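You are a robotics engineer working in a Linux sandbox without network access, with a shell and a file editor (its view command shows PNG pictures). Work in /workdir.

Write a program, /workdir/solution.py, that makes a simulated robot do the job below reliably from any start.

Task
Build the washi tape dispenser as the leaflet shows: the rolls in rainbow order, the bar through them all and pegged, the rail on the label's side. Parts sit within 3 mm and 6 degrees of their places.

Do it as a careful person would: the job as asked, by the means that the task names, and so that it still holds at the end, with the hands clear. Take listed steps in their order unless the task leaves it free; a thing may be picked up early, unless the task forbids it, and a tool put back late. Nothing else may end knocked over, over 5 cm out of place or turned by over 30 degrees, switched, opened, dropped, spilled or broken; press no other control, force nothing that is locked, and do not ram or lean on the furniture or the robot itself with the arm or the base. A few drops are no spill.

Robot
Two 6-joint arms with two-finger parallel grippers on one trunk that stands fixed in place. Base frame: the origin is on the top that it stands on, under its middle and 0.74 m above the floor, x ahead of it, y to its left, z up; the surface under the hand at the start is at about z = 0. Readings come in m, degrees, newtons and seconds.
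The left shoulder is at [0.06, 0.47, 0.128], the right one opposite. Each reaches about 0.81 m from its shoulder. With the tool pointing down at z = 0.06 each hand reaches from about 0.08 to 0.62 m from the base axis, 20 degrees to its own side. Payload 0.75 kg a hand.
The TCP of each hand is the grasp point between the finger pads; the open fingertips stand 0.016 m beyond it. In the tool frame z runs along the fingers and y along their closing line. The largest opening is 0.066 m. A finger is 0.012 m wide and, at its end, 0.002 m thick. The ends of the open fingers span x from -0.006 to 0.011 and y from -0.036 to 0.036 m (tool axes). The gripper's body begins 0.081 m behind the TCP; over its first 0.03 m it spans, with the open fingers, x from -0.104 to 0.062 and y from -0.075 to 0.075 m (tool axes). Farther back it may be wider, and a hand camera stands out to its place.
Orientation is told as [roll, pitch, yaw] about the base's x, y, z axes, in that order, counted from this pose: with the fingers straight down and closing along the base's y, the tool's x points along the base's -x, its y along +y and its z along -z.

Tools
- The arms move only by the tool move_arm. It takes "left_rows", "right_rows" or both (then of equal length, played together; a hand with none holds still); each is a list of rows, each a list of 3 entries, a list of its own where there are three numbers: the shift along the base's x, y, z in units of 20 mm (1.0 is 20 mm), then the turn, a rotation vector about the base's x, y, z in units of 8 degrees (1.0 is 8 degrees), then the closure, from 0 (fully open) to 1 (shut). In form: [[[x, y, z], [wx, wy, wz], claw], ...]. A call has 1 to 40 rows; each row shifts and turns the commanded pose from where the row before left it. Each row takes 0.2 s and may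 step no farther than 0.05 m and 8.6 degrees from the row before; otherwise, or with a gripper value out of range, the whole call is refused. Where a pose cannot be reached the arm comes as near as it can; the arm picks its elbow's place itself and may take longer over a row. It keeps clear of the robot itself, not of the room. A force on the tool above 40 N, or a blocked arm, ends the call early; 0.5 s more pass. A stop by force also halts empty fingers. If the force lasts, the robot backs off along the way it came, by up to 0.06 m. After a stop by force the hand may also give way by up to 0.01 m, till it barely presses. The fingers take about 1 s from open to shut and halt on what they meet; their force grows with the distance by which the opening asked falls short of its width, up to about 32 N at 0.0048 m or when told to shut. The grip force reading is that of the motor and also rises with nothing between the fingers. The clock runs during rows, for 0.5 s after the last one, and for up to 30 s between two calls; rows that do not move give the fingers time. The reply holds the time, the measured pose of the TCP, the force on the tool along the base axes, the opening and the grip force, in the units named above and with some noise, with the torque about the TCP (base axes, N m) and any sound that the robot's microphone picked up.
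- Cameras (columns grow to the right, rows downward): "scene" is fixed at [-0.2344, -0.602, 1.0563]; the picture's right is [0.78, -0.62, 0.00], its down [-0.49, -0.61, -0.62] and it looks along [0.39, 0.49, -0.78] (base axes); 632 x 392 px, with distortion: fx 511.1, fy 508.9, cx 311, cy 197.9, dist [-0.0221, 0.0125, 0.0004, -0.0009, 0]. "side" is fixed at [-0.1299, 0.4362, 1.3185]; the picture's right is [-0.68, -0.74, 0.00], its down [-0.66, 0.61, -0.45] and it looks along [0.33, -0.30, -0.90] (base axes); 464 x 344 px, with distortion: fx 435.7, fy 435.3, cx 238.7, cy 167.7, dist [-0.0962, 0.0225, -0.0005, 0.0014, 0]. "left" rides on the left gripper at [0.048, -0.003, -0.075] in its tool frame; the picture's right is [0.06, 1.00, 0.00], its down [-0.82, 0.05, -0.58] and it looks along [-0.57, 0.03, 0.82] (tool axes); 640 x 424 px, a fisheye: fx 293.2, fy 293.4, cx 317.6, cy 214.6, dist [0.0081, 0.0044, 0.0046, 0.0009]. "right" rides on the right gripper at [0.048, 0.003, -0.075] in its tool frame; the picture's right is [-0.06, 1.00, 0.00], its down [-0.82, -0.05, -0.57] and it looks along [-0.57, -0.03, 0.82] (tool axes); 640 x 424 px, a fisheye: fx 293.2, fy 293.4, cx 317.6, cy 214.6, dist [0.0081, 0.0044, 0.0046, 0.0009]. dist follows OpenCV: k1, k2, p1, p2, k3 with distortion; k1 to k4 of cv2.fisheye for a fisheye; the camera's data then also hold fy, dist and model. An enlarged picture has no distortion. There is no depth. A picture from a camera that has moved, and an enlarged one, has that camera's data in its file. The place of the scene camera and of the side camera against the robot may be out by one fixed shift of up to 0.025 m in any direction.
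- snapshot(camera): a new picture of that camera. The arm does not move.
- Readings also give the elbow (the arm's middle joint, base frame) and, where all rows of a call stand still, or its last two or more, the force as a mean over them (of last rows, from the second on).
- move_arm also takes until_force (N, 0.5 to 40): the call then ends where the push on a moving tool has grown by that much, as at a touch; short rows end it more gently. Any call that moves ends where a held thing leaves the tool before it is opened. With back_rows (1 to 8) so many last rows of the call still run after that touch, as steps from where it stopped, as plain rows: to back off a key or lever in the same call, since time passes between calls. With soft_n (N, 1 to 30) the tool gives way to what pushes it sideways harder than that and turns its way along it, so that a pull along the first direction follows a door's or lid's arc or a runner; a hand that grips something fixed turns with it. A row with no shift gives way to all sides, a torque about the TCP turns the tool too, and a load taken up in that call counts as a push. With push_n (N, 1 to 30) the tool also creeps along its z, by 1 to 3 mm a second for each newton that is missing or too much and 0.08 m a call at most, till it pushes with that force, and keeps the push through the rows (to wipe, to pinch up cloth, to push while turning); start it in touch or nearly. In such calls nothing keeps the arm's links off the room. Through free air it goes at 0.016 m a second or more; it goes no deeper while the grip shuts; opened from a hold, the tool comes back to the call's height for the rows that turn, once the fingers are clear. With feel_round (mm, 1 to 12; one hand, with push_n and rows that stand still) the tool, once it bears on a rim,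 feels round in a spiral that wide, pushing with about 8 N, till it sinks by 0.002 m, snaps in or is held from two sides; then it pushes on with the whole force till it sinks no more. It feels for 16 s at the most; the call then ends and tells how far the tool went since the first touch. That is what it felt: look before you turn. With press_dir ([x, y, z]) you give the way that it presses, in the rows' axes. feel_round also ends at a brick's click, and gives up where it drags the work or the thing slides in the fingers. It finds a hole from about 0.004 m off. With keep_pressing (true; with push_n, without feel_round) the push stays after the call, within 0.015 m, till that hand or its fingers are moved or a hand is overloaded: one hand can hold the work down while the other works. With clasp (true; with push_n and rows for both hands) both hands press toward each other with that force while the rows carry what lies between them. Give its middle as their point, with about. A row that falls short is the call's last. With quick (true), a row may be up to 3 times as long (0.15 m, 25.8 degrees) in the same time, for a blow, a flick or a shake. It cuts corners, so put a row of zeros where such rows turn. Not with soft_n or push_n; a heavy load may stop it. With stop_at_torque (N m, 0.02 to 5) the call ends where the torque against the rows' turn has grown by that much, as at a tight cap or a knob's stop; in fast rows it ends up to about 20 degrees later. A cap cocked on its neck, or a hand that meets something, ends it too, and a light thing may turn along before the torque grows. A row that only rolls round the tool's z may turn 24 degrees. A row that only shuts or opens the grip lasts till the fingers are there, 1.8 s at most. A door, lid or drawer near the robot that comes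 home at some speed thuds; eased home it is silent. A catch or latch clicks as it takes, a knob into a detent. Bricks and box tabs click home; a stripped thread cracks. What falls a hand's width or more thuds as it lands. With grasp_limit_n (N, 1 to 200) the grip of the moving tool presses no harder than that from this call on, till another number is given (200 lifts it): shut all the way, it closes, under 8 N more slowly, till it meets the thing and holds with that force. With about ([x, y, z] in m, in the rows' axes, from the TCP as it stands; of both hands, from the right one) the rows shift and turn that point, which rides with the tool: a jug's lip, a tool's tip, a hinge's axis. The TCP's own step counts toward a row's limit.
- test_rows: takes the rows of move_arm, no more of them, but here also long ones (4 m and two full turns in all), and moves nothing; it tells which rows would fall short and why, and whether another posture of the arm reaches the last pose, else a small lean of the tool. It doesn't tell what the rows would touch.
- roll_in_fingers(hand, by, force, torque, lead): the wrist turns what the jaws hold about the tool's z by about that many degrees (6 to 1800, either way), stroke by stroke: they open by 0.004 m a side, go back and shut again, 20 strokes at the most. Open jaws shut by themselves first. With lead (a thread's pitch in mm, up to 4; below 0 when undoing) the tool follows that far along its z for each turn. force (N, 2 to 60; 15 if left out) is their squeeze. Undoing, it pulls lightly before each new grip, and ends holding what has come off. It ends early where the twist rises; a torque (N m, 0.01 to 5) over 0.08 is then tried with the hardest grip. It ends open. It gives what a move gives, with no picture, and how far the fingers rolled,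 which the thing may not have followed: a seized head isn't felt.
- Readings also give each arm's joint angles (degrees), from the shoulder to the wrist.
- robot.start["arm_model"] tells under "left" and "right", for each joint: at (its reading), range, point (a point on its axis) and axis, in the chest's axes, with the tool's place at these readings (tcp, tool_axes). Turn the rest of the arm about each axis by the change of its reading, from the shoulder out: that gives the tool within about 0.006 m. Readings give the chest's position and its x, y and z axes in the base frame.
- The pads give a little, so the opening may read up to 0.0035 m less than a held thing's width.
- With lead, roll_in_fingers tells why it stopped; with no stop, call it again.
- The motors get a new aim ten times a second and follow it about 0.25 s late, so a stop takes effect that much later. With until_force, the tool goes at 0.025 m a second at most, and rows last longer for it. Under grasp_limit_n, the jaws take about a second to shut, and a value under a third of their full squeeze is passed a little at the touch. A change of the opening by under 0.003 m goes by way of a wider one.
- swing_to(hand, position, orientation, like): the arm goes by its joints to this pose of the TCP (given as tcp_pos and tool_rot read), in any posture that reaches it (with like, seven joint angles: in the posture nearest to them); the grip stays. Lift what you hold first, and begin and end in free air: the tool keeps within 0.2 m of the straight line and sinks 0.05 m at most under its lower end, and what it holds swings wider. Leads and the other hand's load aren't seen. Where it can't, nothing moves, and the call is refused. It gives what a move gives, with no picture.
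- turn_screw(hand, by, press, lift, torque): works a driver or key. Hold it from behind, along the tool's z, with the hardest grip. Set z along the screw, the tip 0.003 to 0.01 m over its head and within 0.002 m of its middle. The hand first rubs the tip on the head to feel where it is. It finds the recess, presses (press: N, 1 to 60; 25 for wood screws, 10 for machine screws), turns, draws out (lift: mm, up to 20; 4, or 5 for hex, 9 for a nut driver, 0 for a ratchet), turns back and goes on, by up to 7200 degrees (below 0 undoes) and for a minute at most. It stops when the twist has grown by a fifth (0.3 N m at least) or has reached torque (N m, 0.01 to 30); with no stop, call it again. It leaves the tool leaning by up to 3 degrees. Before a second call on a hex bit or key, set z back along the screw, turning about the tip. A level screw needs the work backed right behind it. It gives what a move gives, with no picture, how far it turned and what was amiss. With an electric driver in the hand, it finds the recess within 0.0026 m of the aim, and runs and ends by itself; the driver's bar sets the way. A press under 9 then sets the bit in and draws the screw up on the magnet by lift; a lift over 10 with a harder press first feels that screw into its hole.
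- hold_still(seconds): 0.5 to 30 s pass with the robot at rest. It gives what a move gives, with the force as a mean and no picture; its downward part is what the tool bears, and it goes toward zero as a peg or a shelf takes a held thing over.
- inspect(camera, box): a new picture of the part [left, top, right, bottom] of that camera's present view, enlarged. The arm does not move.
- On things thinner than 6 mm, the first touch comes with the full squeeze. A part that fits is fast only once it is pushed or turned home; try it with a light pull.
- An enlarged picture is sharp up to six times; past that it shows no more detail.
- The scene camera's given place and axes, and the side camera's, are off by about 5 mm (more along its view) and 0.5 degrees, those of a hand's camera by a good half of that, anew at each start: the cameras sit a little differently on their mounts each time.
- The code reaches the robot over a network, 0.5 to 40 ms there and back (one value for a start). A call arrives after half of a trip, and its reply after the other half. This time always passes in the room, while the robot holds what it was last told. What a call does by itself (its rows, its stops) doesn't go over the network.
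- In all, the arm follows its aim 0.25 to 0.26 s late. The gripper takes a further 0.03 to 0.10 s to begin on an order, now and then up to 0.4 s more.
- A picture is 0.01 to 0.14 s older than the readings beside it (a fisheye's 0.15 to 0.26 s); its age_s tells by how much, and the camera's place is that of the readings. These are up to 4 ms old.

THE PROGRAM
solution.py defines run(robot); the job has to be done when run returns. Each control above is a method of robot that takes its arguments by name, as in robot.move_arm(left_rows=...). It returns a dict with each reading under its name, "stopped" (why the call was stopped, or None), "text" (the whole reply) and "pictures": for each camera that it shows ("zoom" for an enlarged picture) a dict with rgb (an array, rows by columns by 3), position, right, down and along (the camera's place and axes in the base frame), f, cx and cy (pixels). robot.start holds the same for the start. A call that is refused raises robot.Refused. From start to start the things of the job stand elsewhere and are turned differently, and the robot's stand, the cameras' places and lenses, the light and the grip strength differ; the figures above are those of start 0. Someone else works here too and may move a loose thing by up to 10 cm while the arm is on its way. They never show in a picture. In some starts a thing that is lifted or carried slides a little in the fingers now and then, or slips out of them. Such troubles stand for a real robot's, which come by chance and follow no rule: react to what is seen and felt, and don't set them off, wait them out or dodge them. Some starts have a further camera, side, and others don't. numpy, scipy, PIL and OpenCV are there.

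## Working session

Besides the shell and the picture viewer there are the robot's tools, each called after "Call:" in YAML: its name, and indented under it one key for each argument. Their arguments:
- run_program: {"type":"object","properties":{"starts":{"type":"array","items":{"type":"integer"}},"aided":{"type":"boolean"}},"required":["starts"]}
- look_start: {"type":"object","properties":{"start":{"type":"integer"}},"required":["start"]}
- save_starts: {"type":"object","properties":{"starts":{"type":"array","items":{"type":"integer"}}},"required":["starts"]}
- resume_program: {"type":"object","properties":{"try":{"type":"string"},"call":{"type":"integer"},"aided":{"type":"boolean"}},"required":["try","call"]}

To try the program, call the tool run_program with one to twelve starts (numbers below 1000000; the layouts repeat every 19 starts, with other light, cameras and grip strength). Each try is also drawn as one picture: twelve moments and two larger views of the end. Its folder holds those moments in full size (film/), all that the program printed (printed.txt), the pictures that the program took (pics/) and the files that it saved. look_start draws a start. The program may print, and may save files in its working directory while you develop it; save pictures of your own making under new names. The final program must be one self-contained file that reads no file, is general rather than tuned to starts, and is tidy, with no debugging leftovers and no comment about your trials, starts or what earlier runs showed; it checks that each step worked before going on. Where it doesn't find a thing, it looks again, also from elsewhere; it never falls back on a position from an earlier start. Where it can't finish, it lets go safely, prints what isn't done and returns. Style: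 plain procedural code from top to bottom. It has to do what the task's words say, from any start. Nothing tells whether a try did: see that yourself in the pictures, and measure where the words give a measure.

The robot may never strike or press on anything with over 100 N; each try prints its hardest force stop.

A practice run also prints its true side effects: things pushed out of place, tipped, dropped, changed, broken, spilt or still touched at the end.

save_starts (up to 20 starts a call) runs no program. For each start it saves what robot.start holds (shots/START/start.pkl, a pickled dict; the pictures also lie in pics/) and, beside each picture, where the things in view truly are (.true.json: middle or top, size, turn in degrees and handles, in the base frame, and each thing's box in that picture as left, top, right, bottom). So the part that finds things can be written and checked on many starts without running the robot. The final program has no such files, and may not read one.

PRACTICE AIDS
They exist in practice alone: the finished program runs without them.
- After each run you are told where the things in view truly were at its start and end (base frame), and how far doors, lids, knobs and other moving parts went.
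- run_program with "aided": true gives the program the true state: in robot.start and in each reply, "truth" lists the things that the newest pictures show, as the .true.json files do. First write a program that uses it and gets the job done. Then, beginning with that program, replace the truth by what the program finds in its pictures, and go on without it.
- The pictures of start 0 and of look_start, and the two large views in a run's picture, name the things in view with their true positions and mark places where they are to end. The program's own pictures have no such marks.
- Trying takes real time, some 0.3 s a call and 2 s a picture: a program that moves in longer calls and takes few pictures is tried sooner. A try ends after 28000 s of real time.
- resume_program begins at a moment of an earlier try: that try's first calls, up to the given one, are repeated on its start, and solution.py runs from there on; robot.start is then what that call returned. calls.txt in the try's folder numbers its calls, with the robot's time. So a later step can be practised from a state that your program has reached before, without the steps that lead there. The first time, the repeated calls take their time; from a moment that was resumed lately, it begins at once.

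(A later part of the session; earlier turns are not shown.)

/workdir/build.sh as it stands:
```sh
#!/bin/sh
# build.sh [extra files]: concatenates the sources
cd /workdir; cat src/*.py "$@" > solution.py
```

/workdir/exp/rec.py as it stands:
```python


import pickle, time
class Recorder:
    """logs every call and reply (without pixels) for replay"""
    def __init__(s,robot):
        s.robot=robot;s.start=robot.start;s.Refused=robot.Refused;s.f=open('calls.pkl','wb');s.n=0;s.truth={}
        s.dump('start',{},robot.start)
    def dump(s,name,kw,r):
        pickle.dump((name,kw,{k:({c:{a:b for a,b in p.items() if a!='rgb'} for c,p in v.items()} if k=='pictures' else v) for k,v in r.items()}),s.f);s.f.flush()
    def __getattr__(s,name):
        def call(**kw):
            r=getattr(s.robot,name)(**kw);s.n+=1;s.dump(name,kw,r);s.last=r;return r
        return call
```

```bash
cd /workdir && ./build.sh exp/rec.py exp/dbg.py && wc -l src/*.py && ls
```

```text
  173 src/a_geom.py
  105 src/b_parts.py
   84 src/c_arm.py
  134 src/d_belief.py
  185 src/e_vision.py
  269 src/f_find.py
  136 src/g_motion.py
  235 src/h_plan.py
  161 src/i_look.py
  440 src/j_skill.py
  161 src/k_job.py
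 2083 total
alltruth.py
anom.py
build.sh
calib.py
data.py
dev.py
e1.py
e2.py
e3.py
ed.py
exp
hist.py
jfit.py
jfit2.py
jfit3.py
jfit4.py
jfit5.py
jfit6.py
jq.py
lg.sh
lint.py
mont.py
old
p.py
pics
plot.py
pushes.py
py
rel.py
runs
shots
sm.py
solution.py
src
src_016
src_017
src_018
start0
t1.py
t2.py
t3.py
t4.py
t5.py
t6.py
t7.py
t_bar.py
t_drag.py
t_fing.py
t_fing2.py
t_lab.py
t_mv.py
t_peg.py
t_plan.py
t_str.py
t_sur.py
tr.py
v
vw.py
zm.py
```

```bash
cd /workdir && cat src/j_skill.py src/k_job.py
```

```text
# ---------------------------------------------------------------- taking, handing over and fitting parts

GROPES = [(0, 0), (0, 0), (0, -1), (0, 1), (1, 0), (-1, 0), (0, -2), (0, 0)]


def level_spin(job, thing):
    """Gives a round thing that lies on its side a level y axis, so that its grips close level."""
    T = world(thing)
    if thing.is_round and abs(T[2, 2]) < 0.98:
        turn_over(job, thing, turn(Z, np.arctan2(T[2, 1], T[2, 0]) / DEG))


def sight(job, arm, thing, neighbours=False):
    """Corrects the pose of a thing before the fingers by a new view; says whether it showed."""
    views = views_of(job, [arm], apply(world(arm.tool), 40 * Z), 90 if neighbours else 70)
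    shown = any(map(is_good, tracks(job, views, thing)))
    for each in found_things(job) if shown and neighbours else []:
        if each is not thing and clearance([(each.shape, world(each))], [(thing.shape, world(thing))], 45) < 45:
            tracks(job, views, each)
    return shown


def in_fingers(job, arm, thing, grip):
    """Enters a thing as held; the fingers have pressed it square to their closing line."""
    off = step_of(inverse(world(arm.tool) @ PADS) @ world(thing) @ grip.T @ PADS) * [1, 0, 1, 0, 1, 0]
    pads = world(arm.tool) @ PADS
    put_frame(job, thing, arm.tool, pads @ nudge(off) @ inverse(grip.T @ PADS))
    loosen(job, thing, doubt_in(pads, thing, (1.5, 0.4, 1.5), (2.5, 3, 1.5)))
    arm.held, arm.grip = thing, grip


def holds(arm):
    return abs(arm.width + 1 - arm.grip.width) < min(4.5, 0.6 * arm.grip.width)


def take_hold(job, arm, thing, grip):
    """Closes a hand on a thing that lies somewhere or that the other hand offers."""
    def goal(back=0.0):
        return world(thing) @ grip.T @ shift(z=-back)

    points = apply(inverse(grip.T @ PADS), thing.shape.points)
    near, offered = 14 - points[np.abs(points[:, 0]) < 15, 2].min(), other_arm(job, arm).held
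    arm.claw = 0.0
    travel(job, arm, joints_to(arm, goal(STANDOFF)))
    for back in (near, 1.5):
        if not sight(job, arm, thing, neighbours=back == near and not offered):
            if offered:
                thing.known = False
                raise Setback(f'the {arm.side} hand does not see the {thing.name}')
            lose(job, thing)
        if not offered and clearance(fingers_at(goal(), opening_for(grip)), obstacles(job, thing)) < -1.8:
            raise Setback(f'there is no room for that grip on the {thing.name}')
        arm.way_out, arm.claw = goal(STANDOFF), 1 - opening_for(grip) / OPENING
        if back < near:
            settle(job, arm, goal(near), goal(near)[:3, 3], 3, 2.5)
        slide(job, arm, goal(back))
    settle(job, arm, goal(), apply(goal(), PADS[:3, 3]), 0.8 if grip.width < 14 else 1.2, 1.5)
    set_fingers(job, arm, 0)
    arm.grip = grip
    if not holds(arm):
        thing.known, thing.astray = False, thing.is_part
        raise Setback(f'the {arm.side} hand missed the {thing.name}')
    in_fingers(job, arm, thing, grip)


def back_out(job, arm):
    goal, arm.way_out = arm.way_out, None
    if goal is not None:
        slide(job, arm, goal)


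def let_go(job, arm):
    """Opens a hand just enough and draws it back."""
    arm.held, arm.way_out = None, world(arm.tool) @ shift(z=-STANDOFF)
    set_fingers(job, arm, opening_for(arm.grip))
    back_out(job, arm)


def check_hold(job, arm):
    """Sees how a part lies in a hand, for it may have slid or, if it is long, swung. Says whether it showed."""
    part, views = arm.held, views_of(job, [arm], apply(world(arm.tool), 40 * Z), 70)
    if not holds(arm):
        raise Setback(f'the {part.name} is not in the {arm.side} hand')
    before, fits = saved_belief(job), tracks(job, views, part)
    most, best = sum(fit.support * is_good(fit) for fit in fits), saved_belief(job)
    for swing in range(-70, 71, 14) if fits and most < 0.72 and part.shape.radius > 35 else []:
        restore_belief(job, before)
        part.T = PADS @ turn(Y, swing) @ inverse(PADS) @ part.T
        for fit in tracks(job, views, part):
            if is_good(fit) and fit.support > max(most, 0.78) and fit.length > part.shape.radius:
                most, best = fit.support, saved_belief(job)
    restore_belief(job, best)
    return most > 0.68


def pick_up(job, step):
    """Lifts a part from where it lies; one that is already threaded is only taken hold of."""
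    part, threaded = step.part, is_threaded(step)
    level_spin(job, part)
    if threaded:
        arm, grip = first_grip(job, part, np.zeros((1, 1, 1)), along_base(step, -step.way * short_of(step)))
    else:
        arm, grip = first_grip(job, part, grip_values(job, step), Z * LIFT)
    go_home(job, other_arm(job, arm))
    part.tried.append(world(part) @ grip.T)
    take_hold(job, arm, part, grip)
    part.tried.clear()
    arm.way_out = None if threaded else shift(z=LIFT) @ world(arm.tool)
    back_out(job, arm)


def present_grip(arm):
    return Record(T=inverse(arm.held.T), width=arm.grip.width, cost=0)


def put_down(job, arm):
    part, T = arm.held, resting_place(job, arm)
    go_home(job, other_arm(job, arm))
    travel(job, arm, joints_to(arm, shift(z=LIFT) @ T @ inverse(part.T)))
    slide(job, arm, T @ inverse(part.T), free=False)
    miss_thing(job, part)
    let_go(job, arm)


def hand_over(job, step, giver):
    """Passes a part to the other hand; if that would lead nowhere, lays it down to be taken anew."""
    taker = other_arm(job, giver)
    offer = (job, step.part, giver, present_grip(giver), grip_values(job, step)[:2])
    plan = next_handover(*offer) or next_handover(*offer, room=1)
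    if plan is None:
        put_down(job, giver)
        return
    go_home(job, taker)
    travel(job, giver, plan[1])
    check_hold(job, giver)
    take_hold(job, taker, step.part, plan[0])
    let_go(job, giver)


def seat_of(step):
    """A part's seat in the room. Where it goes into loose parts, the seat follows their marks."""
    T = world(step.base) @ step.part.seat
    marks = [apply(world(thing), point) for thing, point in step.marks]
    if marks:
        T = pose(rotation(np.cross(T[:3, 0], unit(marks[-1] - marks[0]))) @ T[:3, :3], np.mean(marks, 0))
    return T


def along_base(step, vector):
    return world(step.base)[:3, :3] @ vector


def tipped(degrees):
    """A cheek's pose when it is tipped onto one lower corner, and that drawn in from the end of its slot."""
    corner = shift(0, -30 * np.sign(degrees), -29)
    return shift(y=degrees / 3) @ corner @ turn(X, degrees) @ inverse(corner)


def tool_for(step, out, aside=0 * X):
    """The tool pose that has the held part so many mm short of its seat, with its leading end set aside.
    A part that goes in level is carried a little high; far through its first opening, it is swung about that."""
    depth, pivot = step.gates[0] - out, mouth_of(step, step.gates[0])
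    place = along_base(step, step.way * out + 1.3 * Z * (1 - step.way[2]))
    T = shift(*place) @ seat_of(step) @ tipped(step.cant * (depth < 5)) @ inverse(step.part.T)
    if depth < 40:
        return shift(*along_base(step, aside)) @ T
    return pose(rotation(along_base(step, np.cross(aside, step.way)) / depth), pivot) @ shift(*-pivot) @ T


def is_in_place(step, leeway=2.6):
    off = off_seat(step)
    along = abs(step.part.seat[:3, :3] @ off[:3] @ step.way)
    return along < leeway and np.linalg.norm(off[:3]) < 2.8 and np.linalg.norm(off[3:]) < 5.5 * DEG and short_of(step) < 3.2


def mouth_of(step, out):
    """Where the part's leading end is when the part is so far short of its seat."""
    return seat_of(step)[:3, 3] + along_base(step, step.way * (out - step.nose))


def nearest_same(step):
    """Of the turns that leave a part alike, the one that brings its axes nearest to its seat's."""
    T = inverse(seat_of(step)) @ world(step.part)
    return max(step.part.same, key=lambda same: np.trace(T @ same))


def off_seat(step):
    """The step from a part's seat to where it is; a round part's spin doesn't count."""
    off = step_of(inverse(seat_of(step)) @ world(step.part) @ nearest_same(step))
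    return off * (1, 1, 1, 1, 1, not step.part.is_round)


def short_of(step):
    """How far a part has still to go along its way in, at the corner that lags most."""
    off = off_seat(step)
    return ((off[:3] + np.cross(off[3:], step.part.shape.points)) @ step.part.seat[:3, :3].T @ step.way).max()


def is_threaded(step):
    """Whether the bar is so far in that it would lie there by itself, or another part is strung on it."""
    off = step.part.seat[:3, :3] @ off_seat(step)[:3]
    if step.part.shape is BAR:
        return np.linalg.norm(off[1:]) < 12 and abs(off[0]) < step.gates[0] - step.nose
    return step.strung and step.bar.seated and np.linalg.norm(off) < 40


def gauge_depth(job, step):
    """Sees from both ends how far the bar is in; its long edges alone would fit at any depth."""
    bar, views = step.part, []
    for s in BOTH:
        points = apply(seat_of(step), block(np.arange(75, 130, 10) * s, (-6, 6), [8]))
        views += go_and_see(job, points, [along_base(step, (0.2 * s, 0.5 * t, 1)) for t in BOTH], 160, 90)
    follow_base(job, views, step.base)
    before, most, best = saved_belief(job), 10, None
    for x in range(-72, 73, 6):
        put_frame(job, bar, step.base, seat_of(step) @ shift(x))
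        loosen(job, bar, spread(np.array([2.5, 1, 1]), np.array([1, 1.5, 0.7])))
        evidence = sum(fit.evidence for fit in tracks(job, views, bar))
        if evidence > most:
            most, best = evidence, saved_belief(job)
        restore_belief(job, before)
    if best is None:
        lose(job, bar)
    restore_belief(job, best)
    bar.known = True


def watch(job, step, arms):
    """Corrects the poses of a part and of what it goes into by new views.
    For each arm, says whether it saw the part as believed: True, False, or None if it can't tell."""
    views = views_of(job, arms, mouth_of(step, step.gates[0] + 12), 80 + 15 * len(step.marks[1:]))
    follow_base(job, views, step.base)
    if arms[0].held:
        loosen(job, step.part, doubt_in(world(arms[0].tool) @ PADS, step.part, 0, (0, 2, 0)))
    return [next((bool(is_good(fit)) for fit in tracks(job, [view], step.part)), None) for view in views]


def post_watcher(job, step, arms):
    """Brings the idle hand to a new place from which its camera sees the part go in, and adds it to the arms."""
    tools = [tool_for(step, out) for out in np.linspace(0, step.start, 5)] + [tool_for(step, 0) @ shift(z=-STANDOFF)]
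    points = apply(tool_for(step, step.gates[0] + 5) @ step.part.T, step.part.shape.points)
    points = points[np.linalg.norm(points - mouth_of(step, step.gates[0]), axis=1) < 45]
    points = [points[::len(points) // 24 + 1], *(apply(world(thing), at) + circle(5, 4, 12) for thing, at in step.marks)]
    busy = [body for T in tools for body in body_of(arms[0], joints_to(arms[0], T))[:4]]
    screens = [body for out in (step.gates[-1] + 5, step.gates[-1] - 9) for body in hand_at(tool_for(step, out), arms[0].width)]
    point = viewpoint(job, free_arms(job), np.vstack(points), [along_base(step, side) for side in step.sides], 150,
                      step.eyes[-2:], busy, screens)
    if point is not None:
        travel(job, point.arm, point.q)
        step.eyes.append(world(point.arm.camera)[:3, 3])
        arms[1:] = [point.arm]


def keep_in_sight(job, step, arms, choosy=True):
    """Watches the held part; if it doesn't show, or if being choosy it doesn't to the idle hand, looks from elsewhere."""
    seen = watch(job, step, arms)
    if not any(seen) or choosy and not seen[-1]:
        post_watcher(job, step, arms)
        firm, seen = check_hold(job, arms[0]), watch(job, step, arms)
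        if not (firm and seen[0] or seen[-1]):
            step.part.known = False
            raise Setback(f'the {step.part.name} does not show in the hand')


def line_up(job, step, arms, gate, aside):
    """Holds the part still and in line before an opening, at each of its hovers in turn."""
    for hover in step.hovers:
        for first in (True, False):
            keep_in_sight(job, step, arms, choosy=first and hover == step.hovers[0])
            mouth = mouth_of(step, max(gate + hover, step.gates[0]))
            if not settle(job, arms[0], tool_for(step, gate + hover, aside), mouth, step.mm, step.degrees):
                break


def across(step, a, b):
    """A vector across the way in, in the base's axes."""
    return np.roll((0, a, b), np.argmax(np.abs(step.way)))


def choose_cant(job, step, arm):
    """Tips a part to the side on which the arm has more room."""
    rooms = {}
    for cant in (step.cant, -step.cant):
        step.cant = cant
        q = joints_to(arm, tool_for(step, step.gates[0]))
        rooms[cant] = min(room_for(body_of(arm, q)[:4], obstacles(job, step.part)), joint_room(q))
    step.cant = max(rooms, key=rooms.get)


def hook_in(job, step, arm, aside):
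    """Feels for the slot with the low corner of a tipped part, draws that to the slot's end and rights the part."""
    end = -np.sign(step.cant) * Y
    feel = [(2.5 + t / 6, 1.8 * np.sin(t) * X) for t in np.linspace(0, 4 * np.pi, 17)]
    path = [(-2, 0), (1, 0), *feel, (4.8, 2.5 * end), (4.8, 5 * end), (4.8, 5 * end), (5.5, 2.2 * end), (8, 2 * end)]
    tools = [tool_for(step, step.gates[0] - depth, aside + over) for depth, over in path]
    follow(job, (arm, [joints_to(arm, T) for T in tools]), free=False)


def wiggle(job, step, arm, out, aside):
    """Keeps pushing and circles about the line, so that a part that hangs on a rim slips in.
    The circles are set against the way in which the push has bent the arm aside."""
    part, tools = step.part, []
    bent = (world(part) - tool_for(step, out, aside) @ part.T)[:3, 3] @ world(step.base)[:3, :3]
    aside = aside - np.clip(0.8 * bent, -3, 3) * across(step, 1, 1)
    for t in np.linspace(0, np.pi, 37):
        a, b, twist = np.sin(t) * np.multiply(step.sway, (np.cos(12 * t), np.sin(12 * t), np.sin(7 * t)))
        tools.append(tool_for(step, out, aside + across(step, a, b)) @ part.T @ turn(Z, twist) @ inverse(part.T))
    follow(job, (arm, [joints_to(arm, T) for T in tools]), free=False)


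def gives_way(job, step, arms, gate, out, aside):
    """Pushes the part on through an opening, to so far short of its seat; says whether it went along."""
    slide(job, arms[0], tool_for(step, out, aside), 4, free=False)
    for again in (False, True):
        if any(step.sway) and (again or short_of(step) > out + 5):
            wiggle(job, step, arms[0], out, aside)
        seen = watch(job, step, arms)
        if (any(seen) or False not in seen) and short_of(step) < min(out + 5.3, gate - 1.3):
            return True
    return False


def pass_gate(job, step, arms, gate):
    """Guides the part's leading end through an opening, and home after the last one. Where it meets the rim,
    tries again, a little aside and watched from elsewhere."""
    arm = arms[0]
    pushes = [out for out in [gate - step.probe] if out > step.end + 4] + [step.end] * (gate == step.gates[-1])
    for attempt, grope in enumerate(GROPES):
        if attempt and clearance([(PALM, tool_for(step, 0))], obstacles(job, step.part)) < 4:
            raise Setback(f'the {step.part.name} has turned too far in the fingers')
        aside = step.grope * across(step, *grope)
        slide(job, arm, tool_for(step, gate + step.hovers[0], aside), 6, free=not attempt)
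        if attempt in (1, 7) and not is_threaded(step):
            post_watcher(job, step, arms)
        line_up(job, step, arms, gate, aside)
        if step.cant:
            hook_in(job, step, arm, aside)
        if all(gives_way(job, step, arms, gate, out, aside) for out in pushes):
            return
        if is_threaded(step) and short_of(step) < gate - 12:
            return
    raise Setback(f'the {step.part.name} does not go in')


def set_out(job, step, arms):
    """Carries a part to where its way in begins."""
    arm = arms[0]
    choose_cant(job, step, arm)
    above = joints_to(arm, np.array([shift(z=z) @ tool_for(step, step.start) for z in (25, 12, 0)]))
    travel(job, arm, above[np.argmin(np.minimum(posture_costs(above) + (0, 5, 10), (99, 98, 97)))])
    post_watcher(job, step, arms)
    keep_in_sight(job, step, arms, choosy=False)
    slide(job, arm, tool_for(step, step.start))
    arm.way_out = tool_for(step, step.start)
    settle(job, arm, arm.way_out, mouth_of(step, step.start), step.mm + 1, step.degrees + 1)


def leave(job, step, arm, T):
    """Lets go of a part on the base, where it is to come to rest at the pose T."""
    put_frame(job, step.part, step.base, T)
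    loosen(job, step.part, spread(1.5, np.degrees(1.2 / step.part.shape.radius)))
    step.part.known = False
    let_go(job, arm)


def fit_in(job, step, arm):
    """Carries a part to its place, guides it in and lets go. A threaded part is never drawn back."""
    arms = [arm]
    go_home(job, other_arm(job, arm))
    try:
        (post_watcher if is_threaded(step) else set_out)(job, step, arms)
        for gate in step.gates:
            if short_of(step) > gate - 6:
                pass_gate(job, step, arms, gate)
        if is_threaded(step):
            settle(job, arm, tool_for(step, 0), world(arm.tool)[:3, 3], (0.7, 0.7, 2), 2)
    except Setback:
        if is_threaded(step):
            leave(job, step, arm, world(step.part))
        raise
    leave(job, step, arm, shift(*along_base(step, step.way * short_of(step) * is_threaded(step))) @ seat_of(step))
    step.part.known = any(watch(job, step, arms)) and is_in_place(step)


def carry_on(job, step, arm):
    """Takes a held part one move nearer to its place: in, to the other hand or back onto the table."""
    part = step.part
    if not is_threaded(step):
        if not check_hold(job, arm) and not part.known:
            return put_down(job, arm)
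        options = cheapest(placing_costs(job, step, [present_grip(arm)])[:, arm.number], 1)
        if not options:
            return hand_over(job, step, arm)
        step.way = step.ways[options[0][0]]
        turn_over(job, part, inverse(part.same[options[0][1]]))
    return fit_in(job, step, arm)


def size_up(job, step):
    """Finds a step's part if need be and sees how it lies."""
    if not step.part.found:
        search(job, step.part)
    if step.part.shape is BAR and is_threaded(step):
        gauge_depth(job, step)
    get_to_know(job, step.part)
    turn_over(job, step.part, nearest_same(step))


def mount(job, step):
    """Does one step of the leaflet, from whatever state its part is in."""
    part = step.part
    for attempt in range(0 if part.seated else 8):
        get_to_know(job, step.base)
        if len(free_arms(job)) == 2:
            size_up(job, step)
            if is_in_place(step, 2.6 if step.way[2] else 1.1 + 0.25 * attempt):
                put_frame(job, part, step.base, seat_of(step))
                loosen(job, part, part.play)
                part.seated = True
                break
            pick_up(job, step)
        carry_on(job, step, next(arm for arm in job.arms if arm.held))
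    if not part.seated:
        raise Setback(f'no hand gets the {part.name} in')


def recover(job):
    """After a setback: sees what the hands still hold and takes them out of the way."""
    for arm in job.arms:
        if arm.held and not holds(arm):
            miss_thing(job, arm.held)
            arm.held = None
        if not arm.held and arm.claw == 1:
            set_fingers(job, arm, max(arm.width + 8, opening_for(arm.grip)))
        back_out(job, arm)
    for arm in sorted(job.arms, key=lambda arm: bool(arm.held)):
        go_home(job, arm)
        reset_aim(job, arm)


# ---------------------------------------------------------------- the job

def steps_of(job):
    """The leaflet's steps. A part comes along one of its ways; start, gates and end are mm short of its seat:
    where it sets out, where its nose meets an opening and where it is let go. It is watched from one of the
    sides, lined up within mm and degrees at its hovers before an opening, and pushed in by probe mm at first.
    It feels for an opening tipped by cant degrees, by grope mm aside and by circles of sway (mm, mm, degrees).
    In its seat it has play (mm and degrees, about its own axes)."""
    flanks, ends = [0.7 * Z + s * Y for s in BOTH], (('first', -1), ('second', 1))
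    usual = dict(base=job.things['base'], bar=job.things['bar'], ways=[Z], way=Z, sides=flanks, hovers=[5], probe=9,
                 cant=0, strung=False)

    def step(name, seat, play, mm, degrees, marks=(), **fields):
        job.things[name].seat, job.things[name].play = seat, spread(*map(np.array, play))
        return Record(part=job.things[name], mm=np.array(mm), degrees=np.array(degrees), eyes=[],
                      marks=[(job.things[thing], point) for thing, point in marks], **usual | fields)

    cheeks = [step(end + ' cheek', shift(CHEEK_X * s, 0, 36.6), play=((0.7, 0.5, 0.25), (0.5, 1.2, 0.6)),
                   mm=(0.35, 0.6, 1.5), degrees=(1.5, 1.5, 0.7), nose=29, start=45, gates=[15], end=-3,
                   grope=0.6, sway=(3, 3, 1.2), cant=6, strung=True) for end, s in ends]
    rolls = [step(colour + ' roll', shift(POCKET_PITCH * (k - 2.5), 0, 33) @ turn(Y, 90), play=((0.35, 1.3, 0.6), 1.5),
                  mm=(0.5, 0.5, 3), degrees=1.2, nose=21, start=60, gates=[17], end=0,
                  grope=0.8, sway=(3, 2, 0), strung=True) for k, colour in enumerate(RAINBOW)]
    bar = step('bar', shift(z=37), play=((1.5, 0.6, 0.3), (0.7, 0.2, 0.4)),
               mm=0.6, degrees=0.45, nose=91, start=180, gates=[161, 100, 29], end=0,
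               grope=2.5, sway=(3, 3, 0), ways=[X, -X], way=X, sides=[0.2 * Z + s * Y for s in BOTH])
    pegs = [step(end + ' peg', shift(HOLE_X * s, 0, 40.9), play=((3, 0.8, 0.4), 1.5),
                 mm=(0.5, 0.5, 1), degrees=3, nose=14, start=45, gates=[14], end=3.5,
                 grope=1.2, sway=(0, 0, 0), hovers=[5, 0.5], probe=4, sides=[*flanks, 0.7 * Z + s * X],
                 marks=[('bar', (HOLE_X * s, 0, 3.9))]) for end, s in ends]
    rail = step('rail', shift(0, -22.6, 62.7), play=((0.8, 0.6, 0.3), (2, 0.2, 0.4)),
                mm=(0.4, 0.4, 1.5), degrees=(1, 1, 0.3), nose=10, start=35, gates=[11], end=-3,
                grope=0.6, sway=(5.5, 2, 1.5), sides=[1.5 * Z + s * X for s in BOTH],
                marks=[(end + ' cheek', (0, -22.6, 26.1)) for end, _ in ends])
    return [*cheeks, *rolls, bar, *pegs, rail]


def suits(job, steps, T):
    """Whether every step could be done at ease with the base at the pose T."""
    stages, base = [], job.things['base']
    for step in steps:
        stages.append((step, saved_belief(job)))
        put_frame(job, step.part, base, seat_of(step))
        step.part.found = True
    easy = True
    for step, stage in stages[::-1]:
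        restore_belief(job, stage)
        base.T = T
        easy = easy and placing_costs(job, step, step.part.grips).min() < 5
    restore_belief(job, stages[0][1])
    return easy


def base_shift(job, steps):
    """The least slide of the base to where it suits: the arm, the grip and the poses on the way, or None."""
    base = job.things['base']
    others = obstacles(job, base)
    room = min(12, clearance([(BASE, base.T)], others) - 1)
    slides = np.array(list(itertools.product(range(-120, 121, 20), range(-120, 121, 20), range(-78, 79, 13))))
    for x, y, yaw in slides[np.argsort(np.linalg.norm(slides / (45, 45, 28), axis=1))[1:700]]:
        poses = [shift(k * x, k * y) @ base.T @ turn(Z, k * yaw) for k in np.linspace(0, 1, 6)]
        if all(clearance([(BASE, T)], others) > room for T in poses) and all(suits(job, steps, T) for T in poses[-2:]):
            for a, n in cheapest(hold_costs(job, base, base.grips, poses, Z).max(1), 1):
                return job.arms[a], base.grips[n], poses
    return None


def make_room(job, steps):
    """Slides the base a little if it stands where the hands could not do every step."""
    base = job.things['base']
    for _ in range(3):
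        get_to_know(job, base)
        plan = None if suits(job, steps, base.T) else base_shift(job, steps)
        if plan is None:
            return
        arm, grip, poses = plan
        go_home(job, other_arm(job, arm))
        take_hold(job, arm, base, grip)
        tools, arm.held = [T @ inverse(poses[0]) @ world(arm.tool) for T in poses[1:]], None
        put_frame(job, base, None, poses[-1])
        loosen(job, base, level_doubt(base, (7, 7, 0.1), (0.1, 0.1, 6)))
        follow(job, (arm, [joints_to(arm, T) for T in tools]), free=False)
        follow(job, (arm, [arm.q]), free=False)
        let_go(job, arm)
        base.found = sight(job, arm, base)


def look_over(job, steps):
    """Sees from both sides whether the parts of these steps are still in their seats."""
    base, views = job.things['base'], []
    get_to_know(job, base)
    for s in BOTH:
        points = apply(world(base), block((-85, 0, 85), (-25, 0, 25), [75]))
        views += go_and_see(job, points, [Z + 0.7 * s * world(base)[:3, 1]], 200, 120, views)
    follow_base(job, views, base)
    for step in steps:
        fits = tracks(job, views, step.part)
        if fits and not any(map(is_good, fits)):
            step.part.seated = step.part.known = False


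def centre_bar(job, pegs):
    """Slides the bar back to the middle by one of its pegs if it has crept to one side."""
    for step in pegs:
        mount(job, step)
    for step in (3 * pegs)[:3]:
        crept = np.mean([(each.part.T - each.part.seat)[0, 3] for each in pegs])
        if abs(crept) < 1.7:
            break
        arm, grip = first_grip(job, step.part, np.zeros((1, 1, 1)), Z * step.end)
        go_home(job, other_arm(job, arm))
        step.part.seated = False
        take_hold(job, arm, step.part, grip)
        raised = shift(z=step.end) @ world(arm.tool)
        goal = shift(*along_base(step, -X * (crept + 0.6 * np.sign(crept)))) @ raised
        try:
            slide(job, arm, raised, free=False)
            settle(job, arm, goal, goal[:3, 3], (0.5, 1, 1.5), 2)
        finally:
            step.bar.T = step.bar.seat
            leave(job, step, arm, seat_of(step))
        mount(job, step)
        look_over(job, pegs)


def clear_hands(job):
    for arm in job.arms:
        if arm.held:
            put_down(job, arm)
    recover(job)


def persist(job, work, *details):
    """Tries a piece of work several times over; says whether it got done."""
    for attempt in range(7):
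        try:
            if attempt:
                recover(job)
            if attempt < 6:
                work(job, *details)
                return True
        except (Setback, job.robot.Refused) as setback:
            print(setback)
    return False


def run(robot):
    job = make_job(robot)
    steps = steps_of(job)
    works = [(get_bearings,), (make_room, steps)]
    for stage in (steps[:8], steps[:10], steps[:11], steps):
        mounts = [(mount, step) for step in stage]
        works += [*mounts, (look_over, stage), *mounts, (centre_bar, stage[9:11])]
    for work in works:
        if not persist(job, *work):
            break
    persist(job, clear_hands)
    undone = [step.part.name for step in steps if not step.part.seated]
    print('Not in place: ' + ', '.join(undone) if undone else 'The dispenser is built.')
```

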